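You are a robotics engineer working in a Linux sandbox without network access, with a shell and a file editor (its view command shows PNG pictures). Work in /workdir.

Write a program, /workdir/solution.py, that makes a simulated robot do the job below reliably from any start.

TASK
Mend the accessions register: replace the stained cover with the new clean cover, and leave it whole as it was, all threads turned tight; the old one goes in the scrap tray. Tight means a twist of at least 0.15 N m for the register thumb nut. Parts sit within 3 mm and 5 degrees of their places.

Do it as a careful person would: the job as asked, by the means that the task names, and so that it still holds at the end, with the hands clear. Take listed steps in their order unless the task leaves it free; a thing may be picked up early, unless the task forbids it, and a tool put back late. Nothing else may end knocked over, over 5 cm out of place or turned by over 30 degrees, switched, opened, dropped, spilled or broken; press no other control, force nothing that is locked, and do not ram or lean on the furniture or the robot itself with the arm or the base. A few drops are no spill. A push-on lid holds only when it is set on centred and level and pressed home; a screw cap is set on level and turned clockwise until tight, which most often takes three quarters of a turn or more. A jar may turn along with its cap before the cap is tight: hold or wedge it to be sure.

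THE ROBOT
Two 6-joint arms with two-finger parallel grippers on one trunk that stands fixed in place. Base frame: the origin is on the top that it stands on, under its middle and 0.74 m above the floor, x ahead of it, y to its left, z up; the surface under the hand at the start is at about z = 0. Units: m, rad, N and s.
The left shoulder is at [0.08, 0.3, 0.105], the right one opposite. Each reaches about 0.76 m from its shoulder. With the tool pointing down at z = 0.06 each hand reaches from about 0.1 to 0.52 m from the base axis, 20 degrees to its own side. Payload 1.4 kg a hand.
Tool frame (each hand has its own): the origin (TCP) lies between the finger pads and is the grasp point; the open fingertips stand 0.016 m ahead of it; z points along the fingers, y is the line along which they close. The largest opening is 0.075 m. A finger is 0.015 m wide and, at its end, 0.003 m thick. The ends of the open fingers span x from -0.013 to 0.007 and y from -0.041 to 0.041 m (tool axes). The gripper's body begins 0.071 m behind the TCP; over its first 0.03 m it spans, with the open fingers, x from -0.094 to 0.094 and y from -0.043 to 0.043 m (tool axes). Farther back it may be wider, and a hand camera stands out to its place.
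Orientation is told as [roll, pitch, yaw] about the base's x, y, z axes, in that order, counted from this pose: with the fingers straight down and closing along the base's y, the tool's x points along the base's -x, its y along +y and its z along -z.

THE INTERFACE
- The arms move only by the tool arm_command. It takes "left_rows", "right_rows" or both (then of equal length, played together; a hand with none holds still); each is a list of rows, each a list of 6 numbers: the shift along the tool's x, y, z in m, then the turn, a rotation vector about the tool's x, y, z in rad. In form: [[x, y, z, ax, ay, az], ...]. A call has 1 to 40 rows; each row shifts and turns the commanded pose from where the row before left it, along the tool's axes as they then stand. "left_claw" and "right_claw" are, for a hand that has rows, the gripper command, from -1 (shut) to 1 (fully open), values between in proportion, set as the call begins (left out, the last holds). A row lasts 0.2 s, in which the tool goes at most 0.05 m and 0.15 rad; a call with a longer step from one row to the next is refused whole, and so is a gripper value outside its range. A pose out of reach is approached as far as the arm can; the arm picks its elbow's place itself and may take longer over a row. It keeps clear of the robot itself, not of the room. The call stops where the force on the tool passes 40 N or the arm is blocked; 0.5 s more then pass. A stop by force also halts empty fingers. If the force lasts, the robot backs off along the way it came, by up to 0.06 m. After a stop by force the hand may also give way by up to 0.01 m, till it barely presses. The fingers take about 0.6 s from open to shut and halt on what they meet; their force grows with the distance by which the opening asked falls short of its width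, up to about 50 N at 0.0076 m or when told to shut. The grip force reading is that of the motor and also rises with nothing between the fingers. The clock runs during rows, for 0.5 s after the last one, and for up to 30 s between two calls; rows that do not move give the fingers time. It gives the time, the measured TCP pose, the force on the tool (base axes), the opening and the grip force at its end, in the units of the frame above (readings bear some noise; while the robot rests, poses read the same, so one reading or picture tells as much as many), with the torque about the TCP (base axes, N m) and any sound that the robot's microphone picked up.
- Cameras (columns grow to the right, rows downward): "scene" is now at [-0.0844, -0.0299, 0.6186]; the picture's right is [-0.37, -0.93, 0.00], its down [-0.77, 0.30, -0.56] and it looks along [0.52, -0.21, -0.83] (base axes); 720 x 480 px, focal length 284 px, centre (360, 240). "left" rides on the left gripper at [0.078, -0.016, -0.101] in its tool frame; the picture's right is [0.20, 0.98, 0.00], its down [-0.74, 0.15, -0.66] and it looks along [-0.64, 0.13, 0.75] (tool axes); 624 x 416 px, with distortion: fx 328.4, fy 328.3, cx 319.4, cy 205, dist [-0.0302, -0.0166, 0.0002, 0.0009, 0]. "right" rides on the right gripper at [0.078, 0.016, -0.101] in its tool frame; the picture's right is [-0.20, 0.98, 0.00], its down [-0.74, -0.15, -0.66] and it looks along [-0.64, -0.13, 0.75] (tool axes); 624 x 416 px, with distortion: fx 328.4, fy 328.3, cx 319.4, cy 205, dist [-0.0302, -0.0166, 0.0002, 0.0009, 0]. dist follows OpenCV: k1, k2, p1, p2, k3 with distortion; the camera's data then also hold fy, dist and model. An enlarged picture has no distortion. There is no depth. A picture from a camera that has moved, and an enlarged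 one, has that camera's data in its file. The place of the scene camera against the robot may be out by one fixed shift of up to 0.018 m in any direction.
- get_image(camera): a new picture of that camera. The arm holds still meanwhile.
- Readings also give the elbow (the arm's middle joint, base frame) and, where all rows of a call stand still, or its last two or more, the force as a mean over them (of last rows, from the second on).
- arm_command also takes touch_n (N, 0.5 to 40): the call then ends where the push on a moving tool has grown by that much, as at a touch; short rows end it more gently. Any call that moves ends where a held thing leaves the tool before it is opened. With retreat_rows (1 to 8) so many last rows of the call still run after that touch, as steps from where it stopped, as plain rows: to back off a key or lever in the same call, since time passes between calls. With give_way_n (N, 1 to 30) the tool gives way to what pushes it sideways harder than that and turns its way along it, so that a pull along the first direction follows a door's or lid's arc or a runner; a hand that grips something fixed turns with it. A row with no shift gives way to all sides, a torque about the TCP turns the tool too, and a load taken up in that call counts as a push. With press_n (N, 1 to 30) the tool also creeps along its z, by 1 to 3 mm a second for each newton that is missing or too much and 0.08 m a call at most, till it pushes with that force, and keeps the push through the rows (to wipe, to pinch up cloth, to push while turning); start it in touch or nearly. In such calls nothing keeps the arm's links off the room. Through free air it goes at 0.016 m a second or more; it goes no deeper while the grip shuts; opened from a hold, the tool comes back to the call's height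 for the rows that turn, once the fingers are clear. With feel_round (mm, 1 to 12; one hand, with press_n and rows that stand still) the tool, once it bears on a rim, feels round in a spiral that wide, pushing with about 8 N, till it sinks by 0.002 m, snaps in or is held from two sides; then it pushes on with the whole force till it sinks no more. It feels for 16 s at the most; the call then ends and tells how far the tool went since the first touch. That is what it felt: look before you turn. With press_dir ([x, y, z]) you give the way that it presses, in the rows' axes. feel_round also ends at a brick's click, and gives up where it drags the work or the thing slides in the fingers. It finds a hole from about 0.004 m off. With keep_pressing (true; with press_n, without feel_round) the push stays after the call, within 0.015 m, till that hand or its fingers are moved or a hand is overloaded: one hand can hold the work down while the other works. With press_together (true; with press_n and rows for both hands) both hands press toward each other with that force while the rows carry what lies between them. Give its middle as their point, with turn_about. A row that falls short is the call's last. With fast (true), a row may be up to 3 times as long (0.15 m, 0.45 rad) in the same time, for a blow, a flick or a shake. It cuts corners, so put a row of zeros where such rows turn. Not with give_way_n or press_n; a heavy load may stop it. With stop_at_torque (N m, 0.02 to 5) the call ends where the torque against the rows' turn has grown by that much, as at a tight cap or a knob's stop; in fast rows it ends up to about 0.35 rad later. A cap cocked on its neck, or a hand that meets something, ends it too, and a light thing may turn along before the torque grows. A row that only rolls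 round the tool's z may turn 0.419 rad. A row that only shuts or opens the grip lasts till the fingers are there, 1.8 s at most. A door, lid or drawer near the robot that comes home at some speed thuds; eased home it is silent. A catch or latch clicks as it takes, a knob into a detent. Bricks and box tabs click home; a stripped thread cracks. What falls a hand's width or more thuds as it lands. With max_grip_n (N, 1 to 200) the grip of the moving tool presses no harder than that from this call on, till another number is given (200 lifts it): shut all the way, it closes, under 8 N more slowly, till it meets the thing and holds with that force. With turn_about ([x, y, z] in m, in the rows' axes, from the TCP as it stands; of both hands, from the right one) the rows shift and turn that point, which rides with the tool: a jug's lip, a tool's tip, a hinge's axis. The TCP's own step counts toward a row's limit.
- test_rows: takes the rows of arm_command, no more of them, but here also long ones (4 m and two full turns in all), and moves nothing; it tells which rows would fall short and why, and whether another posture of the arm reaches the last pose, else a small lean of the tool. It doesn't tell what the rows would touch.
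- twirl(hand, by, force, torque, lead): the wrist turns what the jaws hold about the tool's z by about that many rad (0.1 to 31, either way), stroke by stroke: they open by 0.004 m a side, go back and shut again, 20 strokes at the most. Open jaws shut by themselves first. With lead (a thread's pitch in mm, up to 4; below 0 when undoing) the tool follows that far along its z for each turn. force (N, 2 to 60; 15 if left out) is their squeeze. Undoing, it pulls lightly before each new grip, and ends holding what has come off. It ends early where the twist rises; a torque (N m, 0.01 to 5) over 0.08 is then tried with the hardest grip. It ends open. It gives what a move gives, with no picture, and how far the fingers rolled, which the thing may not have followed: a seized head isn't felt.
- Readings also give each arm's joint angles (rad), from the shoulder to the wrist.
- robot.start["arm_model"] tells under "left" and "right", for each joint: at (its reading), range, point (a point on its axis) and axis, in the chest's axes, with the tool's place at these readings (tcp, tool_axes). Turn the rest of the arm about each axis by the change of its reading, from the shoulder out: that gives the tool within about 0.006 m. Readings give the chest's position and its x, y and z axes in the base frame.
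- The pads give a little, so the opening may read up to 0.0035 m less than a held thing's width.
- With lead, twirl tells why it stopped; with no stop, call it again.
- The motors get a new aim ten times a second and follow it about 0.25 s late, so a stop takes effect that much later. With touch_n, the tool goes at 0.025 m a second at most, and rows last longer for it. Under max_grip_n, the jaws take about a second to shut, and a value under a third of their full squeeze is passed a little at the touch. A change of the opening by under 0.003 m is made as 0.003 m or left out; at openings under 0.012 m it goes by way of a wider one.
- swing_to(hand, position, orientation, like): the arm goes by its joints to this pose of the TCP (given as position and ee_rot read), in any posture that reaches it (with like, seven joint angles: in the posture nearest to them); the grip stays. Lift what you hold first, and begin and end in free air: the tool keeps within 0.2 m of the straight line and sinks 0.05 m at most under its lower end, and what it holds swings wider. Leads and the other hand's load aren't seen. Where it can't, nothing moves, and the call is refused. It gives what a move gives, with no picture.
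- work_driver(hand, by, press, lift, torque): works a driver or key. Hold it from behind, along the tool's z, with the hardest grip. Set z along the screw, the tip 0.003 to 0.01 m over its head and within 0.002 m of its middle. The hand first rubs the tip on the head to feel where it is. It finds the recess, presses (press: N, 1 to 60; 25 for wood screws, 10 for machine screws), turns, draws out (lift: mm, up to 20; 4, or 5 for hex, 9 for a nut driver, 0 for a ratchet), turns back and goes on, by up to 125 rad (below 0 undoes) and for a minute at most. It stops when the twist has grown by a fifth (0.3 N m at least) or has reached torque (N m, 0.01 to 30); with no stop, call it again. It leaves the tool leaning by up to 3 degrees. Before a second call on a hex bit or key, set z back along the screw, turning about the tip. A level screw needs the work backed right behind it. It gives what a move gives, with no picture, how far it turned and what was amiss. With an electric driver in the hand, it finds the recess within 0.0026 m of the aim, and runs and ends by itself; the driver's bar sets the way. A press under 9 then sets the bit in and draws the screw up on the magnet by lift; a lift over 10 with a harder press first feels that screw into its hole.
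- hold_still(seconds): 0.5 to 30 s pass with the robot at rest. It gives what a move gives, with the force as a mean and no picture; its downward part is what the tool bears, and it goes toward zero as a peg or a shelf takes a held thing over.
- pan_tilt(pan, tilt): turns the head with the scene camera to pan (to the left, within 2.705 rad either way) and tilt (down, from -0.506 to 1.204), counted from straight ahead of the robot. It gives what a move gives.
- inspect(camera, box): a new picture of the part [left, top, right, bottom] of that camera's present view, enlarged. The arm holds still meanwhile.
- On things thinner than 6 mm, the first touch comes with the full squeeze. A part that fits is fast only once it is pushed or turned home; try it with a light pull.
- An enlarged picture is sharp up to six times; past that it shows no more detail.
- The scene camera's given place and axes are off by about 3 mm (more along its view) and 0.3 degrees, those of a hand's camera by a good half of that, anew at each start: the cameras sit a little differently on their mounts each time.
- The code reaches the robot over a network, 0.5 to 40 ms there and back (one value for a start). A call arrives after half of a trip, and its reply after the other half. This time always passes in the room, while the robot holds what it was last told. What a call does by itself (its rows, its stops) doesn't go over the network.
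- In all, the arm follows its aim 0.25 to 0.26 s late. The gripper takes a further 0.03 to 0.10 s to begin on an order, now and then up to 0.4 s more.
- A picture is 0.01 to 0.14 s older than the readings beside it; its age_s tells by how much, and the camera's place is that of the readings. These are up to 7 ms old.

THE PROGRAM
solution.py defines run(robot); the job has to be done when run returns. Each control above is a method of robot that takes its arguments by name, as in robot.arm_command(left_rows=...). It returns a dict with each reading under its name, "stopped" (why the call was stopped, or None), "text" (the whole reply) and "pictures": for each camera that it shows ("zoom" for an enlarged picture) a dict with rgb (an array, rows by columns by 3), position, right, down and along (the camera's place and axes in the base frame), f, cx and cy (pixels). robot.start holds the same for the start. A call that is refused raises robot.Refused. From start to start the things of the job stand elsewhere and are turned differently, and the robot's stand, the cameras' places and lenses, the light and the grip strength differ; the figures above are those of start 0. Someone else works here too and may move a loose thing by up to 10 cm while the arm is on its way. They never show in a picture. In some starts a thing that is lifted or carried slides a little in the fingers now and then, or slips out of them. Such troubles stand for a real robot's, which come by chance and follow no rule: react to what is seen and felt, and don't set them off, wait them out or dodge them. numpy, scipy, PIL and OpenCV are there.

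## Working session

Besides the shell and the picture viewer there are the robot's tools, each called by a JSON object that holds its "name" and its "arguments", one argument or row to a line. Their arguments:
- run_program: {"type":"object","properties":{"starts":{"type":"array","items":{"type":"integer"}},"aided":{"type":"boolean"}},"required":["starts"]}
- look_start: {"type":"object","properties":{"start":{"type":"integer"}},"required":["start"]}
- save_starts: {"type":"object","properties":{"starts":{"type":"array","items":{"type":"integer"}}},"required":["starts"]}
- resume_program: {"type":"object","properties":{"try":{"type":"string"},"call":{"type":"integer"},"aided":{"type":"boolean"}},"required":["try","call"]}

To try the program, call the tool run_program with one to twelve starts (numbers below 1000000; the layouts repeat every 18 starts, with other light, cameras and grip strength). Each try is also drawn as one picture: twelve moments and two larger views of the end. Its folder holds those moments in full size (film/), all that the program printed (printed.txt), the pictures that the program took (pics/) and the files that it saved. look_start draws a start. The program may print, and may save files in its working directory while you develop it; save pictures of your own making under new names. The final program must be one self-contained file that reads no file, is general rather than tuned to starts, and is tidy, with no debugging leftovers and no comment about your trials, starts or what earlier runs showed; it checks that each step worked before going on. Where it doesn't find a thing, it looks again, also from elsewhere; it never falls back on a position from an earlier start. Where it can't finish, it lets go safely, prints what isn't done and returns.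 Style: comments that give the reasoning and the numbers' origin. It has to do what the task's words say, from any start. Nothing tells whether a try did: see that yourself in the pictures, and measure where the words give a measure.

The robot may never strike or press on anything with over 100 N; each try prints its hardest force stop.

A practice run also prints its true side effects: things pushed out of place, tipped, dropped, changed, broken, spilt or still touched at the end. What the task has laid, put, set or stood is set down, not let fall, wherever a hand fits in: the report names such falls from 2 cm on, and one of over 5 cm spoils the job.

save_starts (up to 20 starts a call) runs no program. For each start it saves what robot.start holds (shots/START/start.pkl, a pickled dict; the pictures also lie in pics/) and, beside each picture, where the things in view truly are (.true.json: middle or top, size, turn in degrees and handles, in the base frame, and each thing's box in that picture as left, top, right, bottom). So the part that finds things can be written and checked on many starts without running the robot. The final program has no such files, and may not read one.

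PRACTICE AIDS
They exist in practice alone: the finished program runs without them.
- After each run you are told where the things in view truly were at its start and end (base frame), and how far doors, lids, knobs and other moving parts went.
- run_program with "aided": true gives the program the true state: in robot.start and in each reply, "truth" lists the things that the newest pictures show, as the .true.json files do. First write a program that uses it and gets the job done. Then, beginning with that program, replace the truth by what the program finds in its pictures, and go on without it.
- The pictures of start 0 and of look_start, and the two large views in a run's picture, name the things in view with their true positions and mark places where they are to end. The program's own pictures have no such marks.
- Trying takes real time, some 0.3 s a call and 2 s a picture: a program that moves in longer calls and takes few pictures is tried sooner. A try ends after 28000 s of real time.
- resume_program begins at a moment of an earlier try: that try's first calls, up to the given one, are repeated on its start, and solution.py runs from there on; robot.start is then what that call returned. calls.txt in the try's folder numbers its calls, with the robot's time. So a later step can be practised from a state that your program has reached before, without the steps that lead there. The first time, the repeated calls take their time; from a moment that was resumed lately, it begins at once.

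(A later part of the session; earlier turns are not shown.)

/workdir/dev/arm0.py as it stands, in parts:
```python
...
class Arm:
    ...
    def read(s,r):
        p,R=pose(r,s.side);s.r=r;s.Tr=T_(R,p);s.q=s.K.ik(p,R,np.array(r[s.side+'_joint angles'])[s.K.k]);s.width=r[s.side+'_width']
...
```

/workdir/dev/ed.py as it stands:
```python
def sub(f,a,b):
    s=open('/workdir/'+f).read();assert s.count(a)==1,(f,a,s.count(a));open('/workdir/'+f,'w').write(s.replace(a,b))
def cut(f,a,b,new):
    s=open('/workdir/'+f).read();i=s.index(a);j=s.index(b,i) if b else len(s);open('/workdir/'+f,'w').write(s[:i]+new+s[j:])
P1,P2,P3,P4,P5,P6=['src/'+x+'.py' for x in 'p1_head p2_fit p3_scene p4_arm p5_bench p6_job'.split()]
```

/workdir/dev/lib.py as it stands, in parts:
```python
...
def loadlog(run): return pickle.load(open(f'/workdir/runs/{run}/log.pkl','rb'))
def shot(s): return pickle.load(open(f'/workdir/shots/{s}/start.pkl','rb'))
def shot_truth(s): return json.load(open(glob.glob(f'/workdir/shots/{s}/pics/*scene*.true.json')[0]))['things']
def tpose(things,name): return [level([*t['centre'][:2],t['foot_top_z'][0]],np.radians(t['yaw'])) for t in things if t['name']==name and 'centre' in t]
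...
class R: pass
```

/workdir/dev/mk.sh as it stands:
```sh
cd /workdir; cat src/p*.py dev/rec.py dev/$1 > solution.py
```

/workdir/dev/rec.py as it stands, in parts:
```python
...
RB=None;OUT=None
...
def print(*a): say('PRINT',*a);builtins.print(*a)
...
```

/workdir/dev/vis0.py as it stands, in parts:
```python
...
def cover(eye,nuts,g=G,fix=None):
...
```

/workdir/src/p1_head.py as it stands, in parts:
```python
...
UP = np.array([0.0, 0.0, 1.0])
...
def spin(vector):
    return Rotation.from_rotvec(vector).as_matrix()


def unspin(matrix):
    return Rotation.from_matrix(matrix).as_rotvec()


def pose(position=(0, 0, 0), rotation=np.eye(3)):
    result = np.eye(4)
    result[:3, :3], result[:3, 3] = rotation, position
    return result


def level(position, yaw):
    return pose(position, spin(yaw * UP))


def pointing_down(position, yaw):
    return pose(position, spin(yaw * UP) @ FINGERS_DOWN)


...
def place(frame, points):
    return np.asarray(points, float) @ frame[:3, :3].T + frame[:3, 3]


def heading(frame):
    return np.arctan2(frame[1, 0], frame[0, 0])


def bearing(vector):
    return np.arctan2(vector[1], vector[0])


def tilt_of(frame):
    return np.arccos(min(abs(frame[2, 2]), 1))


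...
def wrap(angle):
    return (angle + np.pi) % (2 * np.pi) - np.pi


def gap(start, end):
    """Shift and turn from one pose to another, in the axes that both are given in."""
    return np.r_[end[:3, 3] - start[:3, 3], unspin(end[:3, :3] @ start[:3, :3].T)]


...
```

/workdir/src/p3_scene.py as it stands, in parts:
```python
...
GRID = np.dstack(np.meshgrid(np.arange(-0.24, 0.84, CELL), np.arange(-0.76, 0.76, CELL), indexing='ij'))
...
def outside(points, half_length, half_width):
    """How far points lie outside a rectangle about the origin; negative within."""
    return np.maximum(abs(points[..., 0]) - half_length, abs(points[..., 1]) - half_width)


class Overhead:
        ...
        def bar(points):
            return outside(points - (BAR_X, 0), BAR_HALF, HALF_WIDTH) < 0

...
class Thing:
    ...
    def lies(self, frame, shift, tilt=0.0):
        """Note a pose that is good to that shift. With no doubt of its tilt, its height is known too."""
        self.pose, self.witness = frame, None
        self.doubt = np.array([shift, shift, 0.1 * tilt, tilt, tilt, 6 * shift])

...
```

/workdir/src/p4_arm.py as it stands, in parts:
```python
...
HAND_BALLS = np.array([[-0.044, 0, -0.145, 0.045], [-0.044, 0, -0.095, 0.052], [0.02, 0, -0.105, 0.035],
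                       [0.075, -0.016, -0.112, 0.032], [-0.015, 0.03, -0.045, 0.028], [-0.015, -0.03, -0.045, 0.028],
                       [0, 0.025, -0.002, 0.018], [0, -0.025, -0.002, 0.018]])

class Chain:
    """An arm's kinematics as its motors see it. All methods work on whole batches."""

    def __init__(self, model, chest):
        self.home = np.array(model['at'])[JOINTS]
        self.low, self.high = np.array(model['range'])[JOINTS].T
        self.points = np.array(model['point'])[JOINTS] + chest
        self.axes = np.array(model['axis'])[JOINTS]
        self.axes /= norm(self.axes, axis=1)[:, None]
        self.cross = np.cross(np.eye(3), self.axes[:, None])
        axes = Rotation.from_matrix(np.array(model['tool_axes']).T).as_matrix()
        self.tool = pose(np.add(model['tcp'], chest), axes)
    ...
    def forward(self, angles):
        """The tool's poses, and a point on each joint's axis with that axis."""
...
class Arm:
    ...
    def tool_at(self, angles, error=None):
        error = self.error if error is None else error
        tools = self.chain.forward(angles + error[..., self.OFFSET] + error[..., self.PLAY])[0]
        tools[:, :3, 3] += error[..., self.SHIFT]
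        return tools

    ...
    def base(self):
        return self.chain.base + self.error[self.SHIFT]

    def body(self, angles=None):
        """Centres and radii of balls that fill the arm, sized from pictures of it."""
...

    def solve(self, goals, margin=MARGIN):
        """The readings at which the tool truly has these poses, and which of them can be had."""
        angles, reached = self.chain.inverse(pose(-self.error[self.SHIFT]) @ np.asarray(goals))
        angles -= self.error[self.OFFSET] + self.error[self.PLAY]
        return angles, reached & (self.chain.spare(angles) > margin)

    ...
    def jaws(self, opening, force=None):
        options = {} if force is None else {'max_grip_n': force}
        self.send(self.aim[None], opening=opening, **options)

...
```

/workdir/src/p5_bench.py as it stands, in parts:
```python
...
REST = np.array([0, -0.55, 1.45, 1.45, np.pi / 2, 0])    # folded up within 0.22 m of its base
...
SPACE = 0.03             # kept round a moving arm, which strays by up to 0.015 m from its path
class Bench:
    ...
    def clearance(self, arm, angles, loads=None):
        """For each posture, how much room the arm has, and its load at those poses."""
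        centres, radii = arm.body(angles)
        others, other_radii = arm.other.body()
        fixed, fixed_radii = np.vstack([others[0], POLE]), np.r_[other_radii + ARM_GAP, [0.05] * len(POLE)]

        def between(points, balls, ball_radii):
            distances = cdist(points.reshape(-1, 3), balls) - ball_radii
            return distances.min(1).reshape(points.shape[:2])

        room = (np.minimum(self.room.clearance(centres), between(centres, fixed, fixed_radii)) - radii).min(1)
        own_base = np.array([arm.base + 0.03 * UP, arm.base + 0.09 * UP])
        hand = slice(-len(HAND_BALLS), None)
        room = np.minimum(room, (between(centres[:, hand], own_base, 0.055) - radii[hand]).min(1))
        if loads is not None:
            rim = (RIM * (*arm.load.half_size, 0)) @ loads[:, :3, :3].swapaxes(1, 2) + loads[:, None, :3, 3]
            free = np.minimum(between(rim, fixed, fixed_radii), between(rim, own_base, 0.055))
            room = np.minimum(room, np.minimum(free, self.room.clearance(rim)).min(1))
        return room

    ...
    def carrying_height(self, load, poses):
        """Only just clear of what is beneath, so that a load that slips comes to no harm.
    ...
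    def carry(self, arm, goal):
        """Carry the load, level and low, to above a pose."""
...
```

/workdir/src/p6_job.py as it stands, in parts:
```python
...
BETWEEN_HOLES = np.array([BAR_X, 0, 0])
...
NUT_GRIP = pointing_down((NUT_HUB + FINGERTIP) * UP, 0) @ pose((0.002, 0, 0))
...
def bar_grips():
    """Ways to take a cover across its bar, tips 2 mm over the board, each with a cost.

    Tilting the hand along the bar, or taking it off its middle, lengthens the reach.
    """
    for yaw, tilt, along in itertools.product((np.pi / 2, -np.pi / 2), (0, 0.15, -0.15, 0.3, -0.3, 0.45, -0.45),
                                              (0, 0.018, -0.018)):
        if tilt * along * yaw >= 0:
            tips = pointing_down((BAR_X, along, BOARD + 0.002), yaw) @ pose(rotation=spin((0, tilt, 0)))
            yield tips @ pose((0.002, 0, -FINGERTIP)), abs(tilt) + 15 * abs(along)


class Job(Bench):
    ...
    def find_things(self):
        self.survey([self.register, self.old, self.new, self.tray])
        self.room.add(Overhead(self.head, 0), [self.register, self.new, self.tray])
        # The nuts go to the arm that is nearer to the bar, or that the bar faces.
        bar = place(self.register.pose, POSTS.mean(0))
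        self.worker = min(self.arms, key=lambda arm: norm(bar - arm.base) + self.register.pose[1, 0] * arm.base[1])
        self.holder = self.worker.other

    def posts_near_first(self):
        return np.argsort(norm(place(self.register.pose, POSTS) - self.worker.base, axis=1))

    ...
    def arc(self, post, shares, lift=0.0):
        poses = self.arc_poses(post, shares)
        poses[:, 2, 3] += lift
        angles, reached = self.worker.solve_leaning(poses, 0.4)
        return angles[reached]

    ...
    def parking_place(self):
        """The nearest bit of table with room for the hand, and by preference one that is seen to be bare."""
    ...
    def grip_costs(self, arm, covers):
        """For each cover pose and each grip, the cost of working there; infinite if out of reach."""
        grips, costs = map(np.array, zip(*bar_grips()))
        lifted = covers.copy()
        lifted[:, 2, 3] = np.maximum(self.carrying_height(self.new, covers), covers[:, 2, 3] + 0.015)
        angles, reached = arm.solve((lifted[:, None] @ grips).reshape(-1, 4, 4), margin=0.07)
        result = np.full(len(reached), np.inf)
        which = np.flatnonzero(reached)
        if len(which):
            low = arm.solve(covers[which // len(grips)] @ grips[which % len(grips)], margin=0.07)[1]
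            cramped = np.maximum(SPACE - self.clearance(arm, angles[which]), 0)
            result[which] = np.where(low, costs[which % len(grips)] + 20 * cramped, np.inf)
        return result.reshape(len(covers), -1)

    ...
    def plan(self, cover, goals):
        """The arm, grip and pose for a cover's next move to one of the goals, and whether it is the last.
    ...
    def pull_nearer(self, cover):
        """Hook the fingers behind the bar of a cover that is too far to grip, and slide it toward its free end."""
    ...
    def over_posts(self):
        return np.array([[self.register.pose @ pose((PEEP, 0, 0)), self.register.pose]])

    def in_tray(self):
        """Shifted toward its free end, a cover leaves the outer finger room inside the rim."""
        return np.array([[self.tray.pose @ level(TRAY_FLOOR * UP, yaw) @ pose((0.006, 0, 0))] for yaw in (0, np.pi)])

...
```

```bash
cd /workdir; cat > dev/t2.py <<'E'
exec(open('/workdir/dev/lib.py').read())
import re
D=pickle.load(open('runs/030_start27/self.pkl','rb'));r=R();r.start=loadlog('030_start27')['start'];j=Job(r)
rows=[]
for side,b,yaw,tilt,z,P,text in D:
    arm=j.arms[side=='right'];m=re.search(r'\(row (\d+): ([^;]*); short by ([\d.]+)',text)
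    if not m: print(side,b,yaw,tilt,z,'none',text[:80]);continue
    k=int(m[1])-2
    if 'body' not in m[2] or k<1:
        continue
    a,ok=arm.solve(P[k-1:k+1],margin=-1);C,rad=arm.body(a)
    hand=slice(-8,None)
    own_base=np.array([arm.base+.03*UP,arm.base+.09*UP])
    dB=(cdist(C[0,hand],own_base)-.055-rad[hand,None]).min(1)
    dU=(cdist(C[0,hand],C[0,2:9])-.045-rad[hand,None])
    rows.append((side,b,yaw,tilt,z,a))
    if side=='left' and b==0 or side=='right' and tilt==0: print(side[0],b,yaw,tilt,z,'r %.3f'%(.25-.006*(k-1)),'base %.0f b%d'%(dB.min()*1e3,dB.argmin()),'upper %.0f'%(dU.min()*1e3),np.unravel_index(dU.argmin(),dU.shape)[0],np.unravel_index(dU.argmin(),dU.shape)[1],a[0].round(2))
pickle.dump(rows,open('tmp/selfrows.pkl','wb'));print(len(rows),set(re.search(r'\(row (\d+): ([^;]*);',d[-1])[2] for d in D if '(row' in d[-1]))
E
python dev/t2.py
```

```text
l 0.0 -1.8 0 0.02 r 0.130 base 18 b5 upper 11 1 0 [ 0.34 -0.53  2.63  1.04  1.57 -1.46]
l 0.0 -1.8 0 0.08 r 0.124 base 15 b5 upper 2 5 0 [ 0.36 -0.61  2.42  1.32  1.57 -1.44]
l 0.0 -1.8 0.3 0.02 r 0.124 base 12 b5 upper 11 1 0 [ 0.71 -0.39  2.65  1.02  1.84 -1.07]
l 0.0 -1.8 0.3 0.08 r 0.124 base 12 b5 upper 2 5 0 [ 0.71 -0.48  2.45  1.31  1.84 -1.07]
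l 0.0 -1.8 -0.3 0.02 r 0.136 base 26 b5 upper 18 1 0 [-0.05 -0.46  2.57  1.11  1.28 -1.86]
l 0.0 -1.8 -0.3 0.08 r 0.118 base 13 b5 upper -1 5 0 [-0.06 -0.59  2.39  1.42  1.28 -1.87]
l 0.0 -1.2 0 0.02 r 0.124 base 24 b5 upper 20 5 0 [ 0.28 -0.44  2.59  0.99  1.57 -0.92]
l 0.0 -1.2 0 0.08 r 0.118 base 22 b5 upper 8 5 0 [ 0.3  -0.52  2.39  1.28  1.57 -0.9 ]
l 0.0 -1.2 0.3 0.02 r 0.112 base 17 b7 upper 5 3 1 [ 0.53 -0.2   2.54  1.05  1.76 -0.65]
l 0.0 -1.2 0.3 0.08 r 0.112 base 17 b7 upper 9 5 0 [ 0.53 -0.31  2.35  1.33  1.76 -0.65]
l 0.0 -1.2 -0.3 0.02 r 0.130 base 23 b5 upper 18 5 0 [-0.05 -0.58  2.63  0.99  1.29 -1.24]
l 0.0 -1.2 -0.3 0.08 r 0.130 base 27 b5 upper 13 5 0 [-0.05 -0.61  2.41  1.25  1.29 -1.24]
l 0.0 -0.6 0 0.02 r 0.148 base 5 b3 upper -6 3 0 [ 0.13 -0.25  2.47  0.92  1.57 -0.47]
l 0.0 -0.6 0 0.08 r 0.112 base 27 b3 upper -10 3 2 [ 0.17 -0.48  2.36  1.25  1.57 -0.43]
l 0.0 -0.6 0.3 0.02 r 0.130 base 20 b3 upper -6 3 1 [ 0.25 -0.01  2.37  1.06  1.67 -0.34]
l 0.0 -0.6 0.3 0.08 r 0.094 base 10 b7 upper -18 3 2 [ 0.3  -0.25  2.32  1.36  1.66 -0.29]
l 0.0 -0.6 -0.3 0.02 r 0.160 base -6 b3 upper -13 3 0 [-0.03 -0.49  2.6   0.79  1.4  -0.6 ]
l 0.0 -0.6 -0.3 0.08 r 0.130 base 7 b3 upper -9 3 1 [-0.03 -0.68  2.44  1.14  1.4  -0.61]
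l 0.0 0 0 0.02 r 0.166 base 14 b3 upper 1 3 0 [-0.   -0.15  2.39  0.9   1.57  0.  ]
l 0.0 0 0 0.08 r 0.124 base 27 b3 upper -11 3 2 [-0.   -0.4   2.32  1.22  1.57  0.  ]
l 0.0 0 0.3 0.02 r 0.130 base 23 b3 upper -5 3 1 [-0.    0.03  2.33  1.08  1.57  0.  ]
l 0.0 0 0.3 0.08 r 0.100 base 31 b6 upper -14 3 2 [-0.   -0.19  2.27  1.36  1.57  0.  ]
l 0.0 0 -0.3 0.02 r 0.196 base 7 b3 upper -4 3 0 [-0.   -0.34  2.52  0.66  1.57  0.  ]
l 0.0 0 -0.3 0.08 r 0.172 base 15 b3 upper -3 3 1 [-0.   -0.51  2.37  0.98  1.57  0.  ]
l 0.0 0.6 0 0.02 r 0.088 base -10 b2 upper -22 2 0 [-0.2  -0.54  2.64  1.04  1.57  0.4 ]
l 0.0 0.6 0 0.08 r 0.094 base 10 b6 upper 4 6 0 [-0.19 -0.56  2.4   1.3   1.57  0.41]
l 0.0 0.6 0.3 0.02 r 0.076 base -7 b6 upper -19 3 1 [-0.33 -0.22  2.55  1.1   1.49  0.26]
l 0.0 0.6 0.3 0.08 r 0.088 base 5 b6 upper -1 6 0 [-0.31 -0.28  2.34  1.37  1.48  0.28]
l 0.0 0.6 -0.3 0.02 r 0.106 base -15 b2 upper -27 2 0 [ 0.04 -0.8   2.71  0.98  1.75  0.62]
l 0.0 0.6 -0.3 0.08 r 0.100 base 12 b4 upper -0 4 0 [ 0.04 -0.82  2.48  1.24  1.75  0.62]
l 0.0 1.2 0 0.02 r 0.124 base 24 b4 upper 20 4 0 [-0.29 -0.44  2.59  0.99  1.57  0.91]
l 0.0 1.2 0 0.08 r 0.118 base 22 b4 upper 8 4 0 [-0.3  -0.52  2.39  1.28  1.57  0.9 ]
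l 0.0 1.2 0.3 0.02 r 0.112 base 17 b6 upper 21 4 0 [-0.53 -0.2   2.54  1.05  1.39  0.65]
l 0.0 1.2 0.3 0.08 r 0.112 base 17 b6 upper 9 4 0 [-0.53 -0.31  2.35  1.33  1.39  0.65]
l 0.0 1.2 -0.3 0.02 r 0.136 base 28 b4 upper 24 4 0 [ 0.05 -0.55  2.62  0.97  1.85  1.24]
l 0.0 1.2 -0.3 0.08 r 0.130 base 27 b4 upper 13 4 0 [ 0.05 -0.61  2.4   1.25  1.86  1.24]
l 0.0 1.8 0 0.02 r 0.136 base 24 b4 upper 17 1 0 [-0.33 -0.5   2.62  1.03  1.57  1.47]
l 0.0 1.8 0 0.08 r 0.124 base 15 b4 upper 2 4 0 [-0.36 -0.61  2.42  1.32  1.57  1.44]
l 0.0 1.8 0.3 0.02 r 0.130 base 18 b4 upper 16 1 0 [-0.68 -0.37  2.64  1.01  1.3   1.1 ]
l 0.0 1.8 0.3 0.08 r 0.124 base 12 b4 upper 2 4 0 [-0.71 -0.48  2.45  1.31  1.31  1.07]
l 0.0 1.8 -0.3 0.02 r 0.136 base 26 b4 upper 18 1 0 [ 0.05 -0.46  2.57  1.11  1.86  1.86]
l 0.0 1.8 -0.3 0.08 r 0.118 base 13 b4 upper -1 4 0 [ 0.06 -0.59  2.39  1.42  1.86  1.87]
r 0.5 -1.8 0 0.02 r 0.136 base 24 b4 upper 17 1 0 [ 0.17 -0.5   2.62  1.02  1.57  1.47]
r 0.5 -1.8 0 0.08 r 0.124 base 15 b4 upper 2 4 0 [ 0.14 -0.61  2.42  1.32  1.57  1.44]
r 0.5 -1.2 0 0.02 r 0.124 base 24 b4 upper 20 4 0 [ 0.21 -0.44  2.59  0.99  1.57  0.91]
r 0.5 -1.2 0 0.08 r 0.118 base 22 b4 upper 8 4 0 [ 0.2  -0.52  2.39  1.28  1.57  0.9 ]
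r 0.5 -0.6 0 0.02 r 0.088 base -10 b2 upper -22 2 0 [ 0.3  -0.54  2.64  1.04  1.57  0.4 ]
r 0.5 -0.6 0 0.08 r 0.088 base 4 b6 upper -2 6 0 [ 0.3  -0.58  2.41  1.31  1.57  0.4 ]
r 0.5 0 0 0.02 r 0.160 base 9 b3 upper -5 3 0 [ 0.5  -0.17  2.41  0.9   1.57 -0.  ]
r 0.5 0 0 0.08 r 0.124 base 27 b3 upper -12 3 2 [ 0.5  -0.4   2.32  1.22  1.57 -0.  ]
r 0.5 0.6 0 0.02 r 0.148 base 5 b3 upper -6 3 0 [ 0.63 -0.25  2.47  0.92  1.57 -0.47]
r 0.5 0.6 0 0.08 r 0.112 base 27 b3 upper -10 3 2 [ 0.67 -0.48  2.36  1.25  1.57 -0.43]
r 0.5 1.2 0 0.02 r 0.124 base 24 b5 upper 20 5 0 [ 0.79 -0.44  2.59  0.99  1.57 -0.91]
r 0.5 1.2 0 0.08 r 0.118 base 22 b5 upper 8 5 0 [ 0.8  -0.52  2.39  1.28  1.57 -0.9 ]
r 0.5 1.8 0 0.02 r 0.142 base 29 b5 upper 22 1 0 [ 0.81 -0.47  2.61  1.01  1.57 -1.49]
r 0.5 1.8 0 0.08 r 0.124 base 15 b5 upper 2 5 0 [ 0.86 -0.61  2.42  1.32  1.57 -1.44]
168 {"the arm would meet the robot's body"}
```

```bash
cd /workdir; cat > dev/t3.py <<'E'
exec(open('/workdir/dev/lib.py').read())
rows=pickle.load(open('tmp/selfrows.pkl','rb'));r=R();r.start=loadlog('030_start27')['start'];j=Job(r)
from scipy.optimize import minimize
A=[(j.arms[s=='right'],a) for s,b,y,t,z,a in rows]
T=[];B=[]
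for arm,a in A:
    C,rad=arm.body(a);t=arm.tool_at(a)
    own=C[:,:9]
    loc=np.einsum('nkj,nji->nki',own-t[:,None,:3,3],t[:,:3,:3])*[1,1 if arm.side=='left' else -1,1]
    B.append(loc)
B=np.array(B);rad=rad[:9]
def room(balls): return (norm(B[...,None,:]-balls[:,:3],axis=-1)-rad[:,None]-balls[:,3]).min((-1,-2))
def show(b): x=room(b).mean(1)*1e3;print(np.percentile(x,[0,10,50,90,100]).round(0))
show(HAND_BALLS)
for extra in ([[-0.03,0.075,-0.085,.02],[-0.03,-0.075,-0.085,.02]],[[-0.044,0.06,-0.09,.03],[-0.044,-0.06,-0.09,.03]],[[0,0.06,-0.09,.03],[0,-0.06,-0.09,.03]]):
    b=np.vstack([HAND_BALLS,extra]);show(b)
def mk(p): return np.vstack([HAND_BALLS,[p[0],p[1],p[2],p[3]],[p[0],-p[1],p[2],p[3]]])
res=minimize(lambda p:np.sum(np.maximum(room(mk(p/1e3)).mean(1)*1e3+3,0)**2)*5+np.sum(np.minimum(room(mk(p/1e3)).mean(1)*1e3+3,0)**2),[-30,60,-85,25],method='Nelder-Mead');print(res.x);show(mk(res.x/1e3))
E
python dev/t3.py
```

```text
[-29. -16.  -0.  20.  51.]
[-36. -24.  -8.   7.  34.]
[-29. -20.  -6.   9.  43.]
[-33. -26.  -8.  -1.  14.]
[ -5.568  78.155 -65.026  16.287]
[-29. -21.  -9.  -0.  19.]
```

```bash
cd /workdir; cat >> dev/t3.py <<'E'
cam=(norm(B-HAND_BALLS[3,:3],axis=-1)-rad-HAND_BALLS[3,3]).min(-1)
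rr=np.array([norm((arm.tool_at(a)[:,:3,3]-arm.base)[:,:2],axis=1) for arm,a in A])
x=np.minimum(cam,rr-.14)*1e3
print('last ok',np.percentile(x[:,0],[0,10,50,90,100]).round(0),'first bad',np.percentile(x[:,1],[0,10,50,90,100]).round(0))
for k in np.argsort(-x[:,1])[:8]: print(rows[k][:5],x[k].round(0),rr[k],cam[k])
E
python dev/t3.py | tail -9
```

```text
last ok [-64. -46. -16.   2.  32.] first bad [-70. -52. -22.  -4.  26.]
('left', 0.9, 1.8, 0.3, 0.02) [32. 26.] [0.172 0.166] [0.113 0.107]
('left', -0.9, -1.8, 0.3, 0.02) [32. 26.] [0.172 0.166] [0.086 0.081]
('left', -0.9, -1.8, 0, 0.02) [26. 20.] [0.166 0.16 ] [0.094 0.089]
('right', 0.5, 1.8, 0.3, 0.02) [20. 14.] [0.16  0.154] [0.075 0.07 ]
('left', 0.9, 1.8, 0, 0.02) [20. 14.] [0.16  0.154] [0.114 0.109]
('left', -0.9, 1.8, -0.3, 0.02) [8. 2.] [0.148 0.142] [0.117 0.112]
('left', 0.9, 1.8, -0.3, 0.02) [8. 2.] [0.148 0.142] [0.117 0.112]
('left', -0.9, -1.8, -0.3, 0.02) [8. 2.] [0.148 0.142] [0.095 0.09 ]
```

```bash
cd /workdir; ls dev | tr '\n' ' '; echo; grep -l "\.plan(" dev/*.py; ls shots | tr '\n' ' '; tail -n +40 dev/lib.py
```

```text
a1.py a2.py a3.py a4.py a5.py a6.py a7.py a8.py arm0.py base0.py e1.py e10.py e11.py e12.py e13.py e2.py e3.py e4.py e5.py e6.py e7.py e8.py e9.py ed.py lib.py mk.sh mk0.sh plot.py rec.py t1.py t10.py t11.py t12.py t2.py t3.py t4.py t5.py t6.py t7.py t8.py t9.py vis0.py 
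dev/t7.py
0 1 10 11 12 13 14 15 16 17 2 3 4 5 6 7 8 9 
```

```bash
cd /workdir; python - <<'E'
exec(open('/workdir/dev/ed.py').read())
sub(P4,"    def solve(self, goals, margin=MARGIN):",'''    def fits(self, angles):
        """Which postures keep the camera off the upper arm and the fingers 0.145 m from the base.

        Nearer than that, the robot refuses to go on.
        """
        centres, radii = self.body(angles)
        camera = len(radii) - len(HAND_BALLS) + CAMERA_BALL
        apart = norm(centres[:, :9] - centres[:, camera, None], axis=2) - radii[:9] - radii[camera]
        return (apart.min(1) > 0.005) & (norm((self.tool_at(angles)[:, :3, 3] - self.base)[:, :2], axis=1) > 0.145)

    def solve(self, goals, margin=MARGIN):''')
sub(P4,"\n\n\nclass Chain:","\nCAMERA_BALL = 3\n\n\nclass Chain:")
cut(P6,"            low = arm.solve(covers[which","        return result.reshape",'''            low, reached = arm.solve(covers[which // len(grips)] @ grips[which % len(grips)], margin=0.07)
            cramped = np.maximum(SPACE - self.clearance(arm, angles[which]), 0)
            result[which] = np.where(reached & arm.fits(low), costs[which % len(grips)] + 20 * cramped, np.inf)
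''')
E
cat dev/t7.py
```

```text
exec(open('/workdir/dev/lib.py').read())
# offline planning on all layouts with true poses
for s in (6,13,16,17):
    rb=R();rb.start=shot(s);j=Job(rb);tr=shot_truth(s)
    j.register.lies(tpose(tr,'stained cover')[0],.001);j.old.lies(j.register.pose,.001);j.new.lies(tpose(tr,'clean cover')[0],.001);j.tray.lies(tpose(tr,'scrap tray')[0],.001)
    lf=[t for t in tr if t['name']=='register leaflet'][0];L=level(lf['centre'],np.radians(lf['yaw']))
    ov=R();ov.seen=np.ones(GRID.shape[:2],bool);ov.wood=ov.seen;loc=(GRID-L[:2,3])@L[:2,:2];ov.white=(loc[...,1]>-.096)&(abs(loc[...,0])<.21+.3*(loc[...,1]+.096))
    j.room.add(ov,[j.register,j.new,j.tray])
    for a in j.arms: a.angles=REST.copy()
    j.survey=lambda t:None;_O=Overhead;Overhead=lambda *a:ov;j.find_things();Overhead=_O
    t0=time.time();g=j.hold_pose();H=j.register.pose@g;q=j.holder.solve([H])[0];j.holder.angles=q[0]
    cl=[j.clearance(j.worker,j.arc(p,np.linspace(0,1,15))).min() for p in (0,1)]
    out=f'{s} {j.worker.side} hold y{g[1,3]:.2f} lean {tilt_of(H):.1f} q{q[0,3:].round(1)} clear {np.array(cl)} {time.time()-t0:.1f}s park'
    for p in j.posts_near_first():
        j.worker.load=j.nuts[p];j.turns_out[p]=None;st=place(j.register.pose,POSTS[p])*[1,1,0];sp=j.parking_place(st);j.nuts[p].lies(pose(sp),.001);out+=f' {sp[:2].round(2)} {norm(sp-st):.2f}'
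    print(out);j.holder.angles=REST.copy();out='     '
    for cover,goals,arms in ((j.old,j.in_tray(),j.arms),(j.new,j.register.pose[None],[j.worker])):
        for k in range(3):
            t0=time.time();m=j.plan(cover,goals,arms)
            if m is None:
                j.approach=lambda a,c,g,o:print("hook tilt",tilt_of(g));j.rest=j.rise=lambda *a:None;j.look=lambda *a,**k:None;j.worker.line=lambda *a,**k:None;p0=cover.pose;j.pull_nearer(cover);out+=f" pull {norm(gap(p0,cover.pose)):.2f}";continue
            arm,grip,goal,last=m;arm.angles=arm.solve([level((*cover.pose[:2,3],j.carrying_height(cover.pose[None])[0]),heading(cover.pose))@grip])[0][0]
            arm.mount=np.eye(4);arm.held=inv(grip);arm.load=cover;arm.follow=lambda p:setattr(arm,'p',p) or True;j.check_load=lambda a:None
            try: j.carry_cover(arm,goal);c=j.clearance(arm,arm.p,arm.tool_at(arm.p)@inv(grip));c=f'{c.min():.3f} n{len(c)}'
            except Trouble as e: c=str(e)
            out+=f' [{arm.side[0]} t{tilt_of(grip):.2f} y{grip[1,3]:.3f} c{c}'+('' if last else f' via {goal[:3,3].round(2)} {np.degrees(heading(goal)):.0f}')+f' {time.time()-t0:.1f}s]';cover.pose=goal;arm.angles=REST.copy()
            if last: break
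        out+=' |'
    print(out)
```

```bash
cd /workdir; cat > dev/plan.py <<'E'
exec(open('/workdir/dev/lib.py').read())
def setup(s):
    global Overhead
    rb=R();rb.start=shot(s);j=Job(rb);tr=shot_truth(s)
    j.register.lies(tpose(tr,'stained cover')[0],.001);j.old.lies(j.register.pose,.001);j.new.lies(tpose(tr,'clean cover')[0],.001);j.tray.lies(tpose(tr,'scrap tray')[0],.001)
    lf=[t for t in tr if t['name']=='register leaflet'][0];L=level(lf['centre'],np.radians(lf['yaw']))
    ov=R();ov.seen=np.ones(GRID.shape[:2],bool);ov.wood=ov.seen;loc=(GRID-L[:2,3])@L[:2,:2];ov.white=(loc[...,1]>-.096)&(abs(loc[...,0])<.21+.3*(loc[...,1]+.096))
    for a in j.arms: a.angles=REST.copy()
    j.survey=lambda t:None;j.scene=lambda:None;_O=Overhead;Overhead=lambda *a:ov;j.find_things()
    for p in j.posts_near_first():
        a=j.worker;a.angles=j.arc(p,[.5],.02)[0];a.load=j.nuts[p];j.turns_out[p]=None;j.nuts[p].lies(j.parking_place()@inv(NUT_GRIP),.001);a.load=None
    a.angles=REST.copy();Overhead=_O
    return j
def moves(j,cover,goals):
    out=''
    for k in range(4):
        t0=time.time();m=j.plan(cover,goals)
        if m is None:
            j.approach=lambda a,c,g,o:None;j.rest=j.rise=lambda *a:None;j.look=lambda *a,**k:None
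            for a in j.arms: a.line=lambda *a,**k:None
            p0=cover.pose
            try: j.pull_nearer(cover)
            except Trouble as e: return out+f' FAIL {e}'
            out+=f" pull {norm(gap(p0,cover.pose)):.2f}";continue
        arm,grip,goal,last=m;arm.angles=arm.solve([level((*cover.pose[:2,3],j.carrying_height(cover,cover.pose[None])[0]),heading(cover.pose))@grip])[0][0]
        arm.mount=np.eye(4);arm.held=inv(grip);arm.load=cover;arm.follow=lambda p:setattr(arm,'p',p) or True;j.check_load=lambda a:None
        try: j.carry(arm,goal);c=j.clearance(arm,arm.p,arm.tool_at(arm.p)@inv(grip));c=f'{c.min()*1e3:.0f}'+('' if arm.fits(arm.p).all() else ' UNFIT')
        except Trouble as e: c='FAIL '+str(e)
        r=lambda P:norm(((P@grip)[:3,3]-arm.base)[:2])
        out+=f' [{arm.side[0]} t{tilt_of(grip):.2f} y{grip[1,3]*1e3:.0f} r{r(cover.pose):.2f}>{r(goal):.2f} c{c}'+('' if last else f' via {goal[:3,3].round(2)} {np.degrees(heading(goal)):.0f}')+']';cover.pose=goal;arm.angles=REST.copy();arm.load=None
        if last: return out
    return out+' FAIL many'
if __name__=='__main__':
  for s in range(18):
    j=setup(s);print(s,moves(j,j.old,j.in_tray()),'|',moves(j,j.new,j.over_posts()),flush=True)
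E
time python dev/plan.py
```

```text
0  [r t0.00 y-2 r0.32>0.28 c88] |  [l t0.00 y-2 r0.30>0.42 c48]
1  [r t0.30 y-3 r0.52>0.29 c33] |  [l t0.00 y-2 r0.28>0.39 c15]
2  [r t0.30 y-7 r0.48>0.29 c64] |  [l t0.00 y2 r0.23>0.15 c51 via [0.3  0.33 0.  ] 22] [l t0.00 y-2 r0.16>0.37 c43]
3  [r t0.30 y-7 r0.47>0.29 c60] |  [l t0.00 y-20 r0.15>0.36 c33]
4  [r t0.15 y-0 r0.48>0.29 c53] |  [l t0.00 y-2 r0.27>0.28 c67]
5  [r t0.00 y-2 r0.37>0.28 c56] |  [l t0.15 y-0 r0.15>0.37 c40]
6  [l t0.45 y-9 r0.39>0.52 c36] |  [l t0.00 y-2 r0.27>0.38 c52]
7  [r t0.30 y-7 r0.48>0.29 c72] |  [l t0.00 y-2 r0.36>0.37 c73]
8  [l t0.30 y-7 r0.20>0.50 c48] |  [l t0.00 y-2 r0.21>0.23 c47]
9  [l t0.45 y-9 r0.29>0.52 c56] |  [l t0.30 y-3 r0.16>0.17 c30 via [0.29 0.42 0.  ] 45] [l t0.00 y-2 r0.17>0.31 c32]
10  [r t0.15 y-4 r0.46>0.29 c40] |  FAIL the clean cover is out of reach
11  [l t0.30 y-7 r0.26>0.48 c76] |  [l t0.00 y-2 r0.27>0.29 c56]
12  [r t0.15 y-4 r0.41>0.29 c99] |  [l t0.30 y-21 r0.15>0.32 c16]
13  [l t0.00 y-2 r0.40>0.37 c61] |  pull 0.10 [l t0.00 y-2 r0.46>0.38 c134]
14  [l t0.30 y-7 r0.25>0.50 c64] |  [l t0.00 y2 r0.20>0.16 c47 via [0.27 0.43 0.  ] 45] [l t0.00 y-2 r0.16>0.28 c30 UNFIT]
15  [r t0.45 y-9 r0.51>0.29 c45] |  [l t0.00 y-2 r0.41>0.32 c23]
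16  [l t0.00 y-2 r0.38>0.39 c56 via [ 0.34 -0.02  0.02] -113] [r t0.00 y2 r0.48>0.29 c57] |  [l t0.00 y-2 r0.19>0.38 c60]
17  [l t0.00 y-2 r0.41>0.37 c52] |  [l t0.45 y-27 r0.54>0.37 c114]
real	0m11.858s
user	0m11.101s
sys	0m0.240s
```

```bash
cd /workdir; cat > dev/t4.py <<'E'
__name__='x';exec(open('/workdir/dev/plan.py').read())
for s in range(18):
    j=setup(s);a=j.arms[0];bar=place(j.new.pose,BETWEEN_HOLES)-a.base;b=bearing(bar)
    c=j.grip_costs(a,j.new.pose[None])[0]
    print(s,'bar r %.3f bearing %.0f'%(norm(bar[:2]),np.degrees(b)),'cover x vs radial %.0f'%np.degrees(wrap(heading(j.new.pose)-b)),'ok grips',np.isfinite(c).sum(),'reg yaw vs radial %.0f'%np.degrees(wrap(heading(j.register.pose)-bearing(place(j.register.pose,BETWEEN_HOLES)-a.base))),'r %.2f'%norm((place(j.register.pose,BETWEEN_HOLES)-a.base)[:2]))
E
python dev/t4.py
```

```text
0 bar r 0.302 bearing -33 cover x vs radial -149 ok grips 23 reg yaw vs radial -25 r 0.39
1 bar r 0.275 bearing -11 cover x vs radial 155 ok grips 25 reg yaw vs radial -67 r 0.38
2 bar r 0.228 bearing -25 cover x vs radial 94 ok grips 12 reg yaw vs radial -49 r 0.34
3 bar r 0.138 bearing -17 cover x vs radial 18 ok grips 4 reg yaw vs radial -35 r 0.34
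4 bar r 0.271 bearing 28 cover x vs radial -136 ok grips 17 reg yaw vs radial -45 r 0.25
5 bar r 0.152 bearing -57 cover x vs radial 57 ok grips 9 reg yaw vs radial -26 r 0.33
6 bar r 0.274 bearing 46 cover x vs radial -92 ok grips 13 reg yaw vs radial -109 r 0.39
7 bar r 0.357 bearing -4 cover x vs radial -169 ok grips 30 reg yaw vs radial -55 r 0.34
8 bar r 0.212 bearing 18 cover x vs radial 5 ok grips 30 reg yaw vs radial -53 r 0.20
9 bar r 0.157 bearing -3 cover x vs radial 74 ok grips 5 reg yaw vs radial -74 r 0.30
10 bar r 0.114 bearing 6 cover x vs radial -11 ok grips 0 reg yaw vs radial -27 r 0.30
11 bar r 0.276 bearing 40 cover x vs radial -139 ok grips 19 reg yaw vs radial -58 r 0.27
12 bar r 0.133 bearing -16 cover x vs radial 61 ok grips 2 reg yaw vs radial -5 r 0.28
13 bar r 0.561 bearing 12 cover x vs radial -180 ok grips 0 reg yaw vs radial -127 r 0.41
14 bar r 0.206 bearing -11 cover x vs radial 96 ok grips 10 reg yaw vs radial -51 r 0.26
15 bar r 0.407 bearing 24 cover x vs radial -112 ok grips 9 reg yaw vs radial -56 r 0.30
16 bar r 0.189 bearing 25 cover x vs radial -66 ok grips 15 reg yaw vs radial -87 r 0.38
17 bar r 0.558 bearing 25 cover x vs radial -138 ok grips 1 reg yaw vs radial -171 r 0.41
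```

View /workdir/shots/10/pics/000_scene.png

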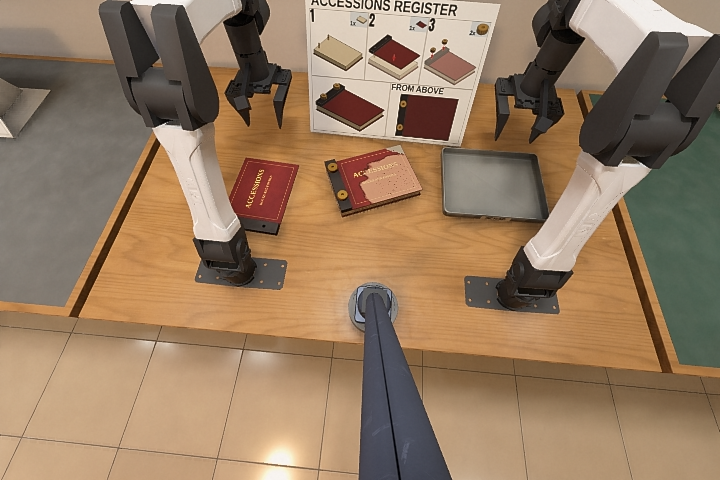

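```bash
cd /workdir; cat > dev/e13.py <<'E'
def go():
    j=Job(RB);out=[];rng=np.random.default_rng(0);arm=j.arms[0]
    for w in (0.052,0.028):
        arm.jaws(w);T=arm.chain.forward(arm.aim)[0][0]
        for k in range(260 if w>.04 else 100):
                b=rng.uniform(-1.2,1.2);yaw=rng.uniform(-2,2);tilt=rng.uniform(-.45,.45);z=rng.choice([.02,.02,.055,.085]);d=spin(b*UP)[:,0]
                P=[pointing_down(arm.base+r*d+z*UP,b+yaw)@pose(rotation=spin((0,tilt,0))) for r in np.arange(.22,.07,-.004)]
                P0=[T,pointing_down(arm.base+.3*d+.1*UP,b)]+P[:38]
                rows=[]
                for a,c in zip(P0,P0[1:]):
                    g=inv(a)@c;rows.append([*g[:3,3],*unspin(g[:3,:3])])
                r=RB.robot.test_rows(**{arm.side+'_rows':np.array(rows).tolist()})
                out.append((w,b,yaw,tilt,z,np.array(P),r['text']))
    pickle.dump(out,open('self.pkl','wb'))
E
bash dev/mk.sh e13.py
```

```text
(no output)
```

{"name": "run_program", "arguments": {
  "starts": [10],
  "aided": true
}}

```text
start 10: the program ran to its end; ended at 11 s after 362 calls; force stops 0; side effects: none; picture: runs/031_start10/film.png
truly, at the start (base frame, m): accessions register middle [0.326, 0.023, 0.023], turned -67.0 degrees; clean cover middle [0.264, 0.304, 0.007], turned -5.0 degrees; register thumb nut middle [0.252, 0.09, 0.042], turned -67.0 degrees; register thumb nut middle [0.329, 0.123, 0.042], turned -67.0 degrees; stained cover middle [0.326, 0.023, 0.029], turned -67.0 degrees; scrap tray top [0.34, -0.28, 0.004], turned -90.0 degrees; scrap tray middle [0.34, -0.28, 0.012], turned -90.0 degrees; register leaflet middle [0.567, -0.005, 0.133], turned -92.0 degrees
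truly, at the end (base frame, m): accessions register middle [0.326, 0.023, 0.023], turned -67.0 degrees; clean cover middle [0.264, 0.304, 0.007], turned -5.0 degrees; register thumb nut middle [0.252, 0.09, 0.042], turned -67.0 degrees; register thumb nut middle [0.329, 0.123, 0.042], turned -67.0 degrees; stained cover middle [0.326, 0.023, 0.029], turned -67.0 degrees; scrap tray top [0.34, -0.28, 0.004], turned -90.0 degrees; scrap tray middle [0.34, -0.28, 0.012], turned -90.0 degrees; register leaflet middle [0.567, -0.005, 0.133], turned -92.0 degrees
```

```bash
cd /workdir; cat > dev/t3.py <<'E'
exec(open('/workdir/dev/lib.py').read())
import re
from scipy.optimize import least_squares
D=pickle.load(open('runs/031_start10/self.pkl','rb'));r=R();r.start=loadlog('031_start10')['start'];j=Job(r);arm=j.arms[0]
S=[]
for w,b,yaw,tilt,z,P,text in D:
    m=re.search(r'\(row (\d+): ([^;]*); short by ([\d.]+)',text)
    if not m or 'body' not in m[2]: continue
    k=int(m[1])-3
    if k<1: continue
    a,ok=arm.solve(P[k-1:k+1],margin=0)
    if ok.all(): S.append((w,b,yaw,tilt,z,a.mean(0)))
W=np.array([s[0] for s in S]);A=np.array([s[-1] for s in S]);print(len(S),(W>.04).sum())
C,rad=arm.body(A);T=arm.tool_at(A);own=C[:,:9];rad=rad[:9]
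rr=norm((T[:,:3,3]-arm.base)[:,:2],axis=1);print('r',np.percentile(rr,[0,10,50,90,100]))
def per(balls): 
    c=balls[:,:3]@T[:,:3,:3].swapaxes(1,2)+T[:,None,:3,3]
    return (norm(c[:,:,None]-own[:,None],axis=-1)-rad-balls[:,3,None])
def show(x): print(np.percentile(x*1e3,[0,10,50,90,98,100]).round(0))
for sel in (W>.04,W<.04): show(per(HAND_BALLS).min((1,2))[sel])
def mk(p): return np.array([[p[0],p[1],p[2],p[3]],[p[4],p[5],p[6],p[7]],[p[4],-p[5],p[6],p[7]],[p[8],p[9],p[10],p[11]],[p[8],-p[9],p[10],p[11]]])
for sel in (W>.04,W<.04,W>0):
  res=least_squares(lambda p:per(mk(p/1e3)).min((1,2))[sel]*1e3,[75,-16,-112,32,-20,65,-75,16,0,28,5,10],loss='soft_l1',f_scale=2);print(res.x.round(0));x=per(mk(res.x/1e3)).min((1,2));show(x[sel])
X=per(mk(res.x/1e3))
for k in np.argsort(-abs(x))[:10]: print(np.array(S[k][:5]).round(2),round(x[k]*1e3),rr[k].round(3),np.unravel_index(X[k].argmin(),X[k].shape)[0])
E
python dev/t3.py
```

```text
356 259
r [0.078 0.094 0.118 0.156 0.202]
[-21. -13.  -2.  14.  38.  45.]
[-20. -14.  -5.  13.  24.  30.]
[  81.  -20. -124.   23.  -10.   32.  -60.   29.  -66.   10. -320.  165.]
[-11.  -5.   0.   6.  24.  45.]
[  84.  -19. -120.   20.  -14.    3.  -85.   50.    7.   40.    5.    2.]
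[-11.  -6.  -0.  12.  25.  27.]
[  81.  -19. -120.   22.  -18.   21.  -63.   39.   94.  179.  -18.   27.]
[-26.  -7.  -0.   7.  20.  41.]
[ 0.05 -1.03 -1.93  0.07  0.02] 41 0.17 2
[ 0.05 -1.17  1.72 -0.23  0.02] 30 0.154 1
[ 0.05 -0.91 -1.69  0.03  0.02] 26 0.15 2
[ 0.05  1.19  1.12 -0.01  0.02] -26 0.15 3
[0.05 0.75 0.67 0.41 0.06] 24 0.106 0
[ 0.05  1.08 -1.88 -0.39  0.02] 22 0.142 2
[ 0.05 -1.12 -1.28  0.25  0.02] -22 0.146 4
[0.03 1.04 1.72 0.27 0.02] 21 0.142 1
[0.05 0.75 1.65 0.1  0.02] 20 0.142 1
[ 0.05  1.14 -1.57 -0.04  0.02] 20 0.146 4
```

```bash
cd /workdir; python - <<'E'
exec(open('/workdir/dev/ed.py').read())
cut(P4,"    def fits(self, angles):","    def solve(self, goals",'''    def fits(self, angles):
        """Which postures keep the hand off the arm's own base, upper arm and foot plate; the robot refuses others."""
        centres, radii = self.body(angles)
        apart = norm(centres[:, HAND, None] - centres[:, None, :9], axis=3) - radii[HAND, None] - radii[:9]
        return (apart.min((1, 2)) > 0.004) & (outside(self.tool_at(angles)[:, :3, 3] - self.base, 0.04, 0.1) > 0.055)

''')
sub(P4,"CAMERA_BALL = 3\n","HAND = slice(-len(HAND_BALLS), None)\n")
sub(P4,"[0.075, -0.016, -0.112, 0.032], [-0.015, 0.03, -0.045, 0.028], [-0.015, -0.03, -0.045, 0.028],","[0.078, -0.018, -0.116, 0.028], [-0.01, 0.032, -0.057, 0.03], [-0.01, -0.032, -0.057, 0.03],")
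sub(P5,"""        hand = slice(-len(HAND_BALLS), None)
        room = np.minimum(room, (between(centres[:, hand], own_base, 0.055) - radii[hand]).min(1))
""","""        room = np.minimum(room, (between(centres[:, HAND], own_base, 0.055) - radii[HAND]).min(1))
""")
sub(P6,"(0, 0.018, -0.018)):\n        if tilt * along * yaw >= 0:","(0, 0.018, -0.018, 0.032, -0.032)):\n        if tilt * along * yaw >= 0:")
E
sed -i '/^def mk/,$d' dev/t3.py; echo "print('fits at limit',arm.fits(A).mean(),[(np.array(S[k][:5]).round(2),per(HAND_BALLS).min((1,2))[k].round(3)) for k in np.flatnonzero(arm.fits(A))][:12])" >> dev/t3.py; python dev/t3.py; python dev/plan.py
```

```text
356 259
r [0.078 0.094 0.118 0.156 0.202]
[-18. -10.  -2.  10.  33.  43.]
[-19. -14.  -7.   8.  20.  21.]
fits at limit 0.03651685393258427 [(array([0.05, 0.75, 1.65, 0.1 , 0.02]), np.float64(0.02)), (array([ 0.05,  0.72,  1.69, -0.21,  0.02]), np.float64(0.008)), (array([ 0.05, -0.32, -1.69,  0.14,  0.02]), np.float64(0.006)), (array([ 0.05, -0.03,  1.95, -0.29,  0.02]), np.float64(0.01)), (array([0.05, 0.49, 1.28, 0.43, 0.02]), np.float64(0.012)), (array([0.05, 0.46, 1.65, 0.29, 0.02]), np.float64(0.012)), (array([0.05, 0.18, 1.93, 0.3 , 0.02]), np.float64(0.014)), (array([ 0.05, -0.04,  2.  ,  0.25,  0.06]), np.float64(0.004)), (array([ 0.05, -0.61,  1.23, -0.04,  0.02]), np.float64(0.006)), (array([ 0.05, -0.19,  1.85, -0.04,  0.02]), np.float64(0.004)), (array([0.05, 0.57, 1.44, 0.35, 0.02]), np.float64(0.013)), (array([ 0.05,  0.4 ,  1.07, -0.16,  0.02]), np.float64(0.006))]
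0  [r t0.00 y-2 r0.32>0.28 c88] |  [l t0.00 y-2 r0.30>0.42 c48]
1  [r t0.30 y-3 r0.52>0.29 c33] |  [l t0.00 y-2 r0.28>0.39 c15]
2  [r t0.30 y-7 r0.48>0.29 c64] |  [l t0.00 y2 r0.23>0.15 c48 via [0.3  0.33 0.  ] 22] [l t0.00 y-2 r0.16>0.37 c43]
3  [r t0.30 y-7 r0.47>0.29 c60] |  [l t0.00 y-2 r0.14>0.37 c28]
4  [r t0.15 y-0 r0.48>0.29 c53] |  [l t0.00 y-2 r0.27>0.28 c67]
5  [r t0.00 y-2 r0.37>0.28 c56] |  [r t0.15 y-4 r0.48>0.34 c25]
6  [l t0.45 y-9 r0.39>0.52 c36] |  [l t0.00 y-2 r0.27>0.38 c52]
7  [r t0.30 y-7 r0.48>0.29 c72] |  [l t0.00 y-2 r0.36>0.37 c76]
8  [l t0.30 y-7 r0.20>0.50 c48] |  [l t0.00 y-2 r0.21>0.23 c47]
9  [l t0.45 y-9 r0.29>0.52 c56] |  [l t0.00 y-16 r0.17>0.18 c30 via [0.29 0.42 0.  ] 45] [l t0.00 y-2 r0.17>0.31 c32]
10  [r t0.15 y-4 r0.46>0.29 c40] |  [l t0.30 y3 r0.11>0.34 c6 UNFIT]
11  [l t0.30 y-7 r0.26>0.48 c76] |  [l t0.00 y-2 r0.27>0.29 c56]
12  [r t0.15 y-4 r0.41>0.29 c99] |  [l t0.45 y-5 r0.14>0.32 c16]
13  [l t0.00 y-2 r0.40>0.37 c61] |  pull 0.10 [l t0.00 y-2 r0.46>0.38 c134]
14  [l t0.30 y-7 r0.25>0.50 c64] |  [l t0.00 y2 r0.20>0.16 c51 via [0.27 0.43 0.  ] 45] [l t0.00 y-2 r0.16>0.28 c29]
15  [r t0.45 y-9 r0.51>0.29 c45] |  [l t0.00 y-2 r0.41>0.32 c23]
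16  [l t0.00 y-2 r0.38>0.39 c56 via [ 0.34 -0.02  0.02] -113] [r t0.00 y2 r0.48>0.29 c57] |  [l t0.00 y-2 r0.19>0.38 c60]
17  [l t0.00 y-2 r0.41>0.37 c52] |  [l t0.45 y-27 r0.54>0.37 c114]
```

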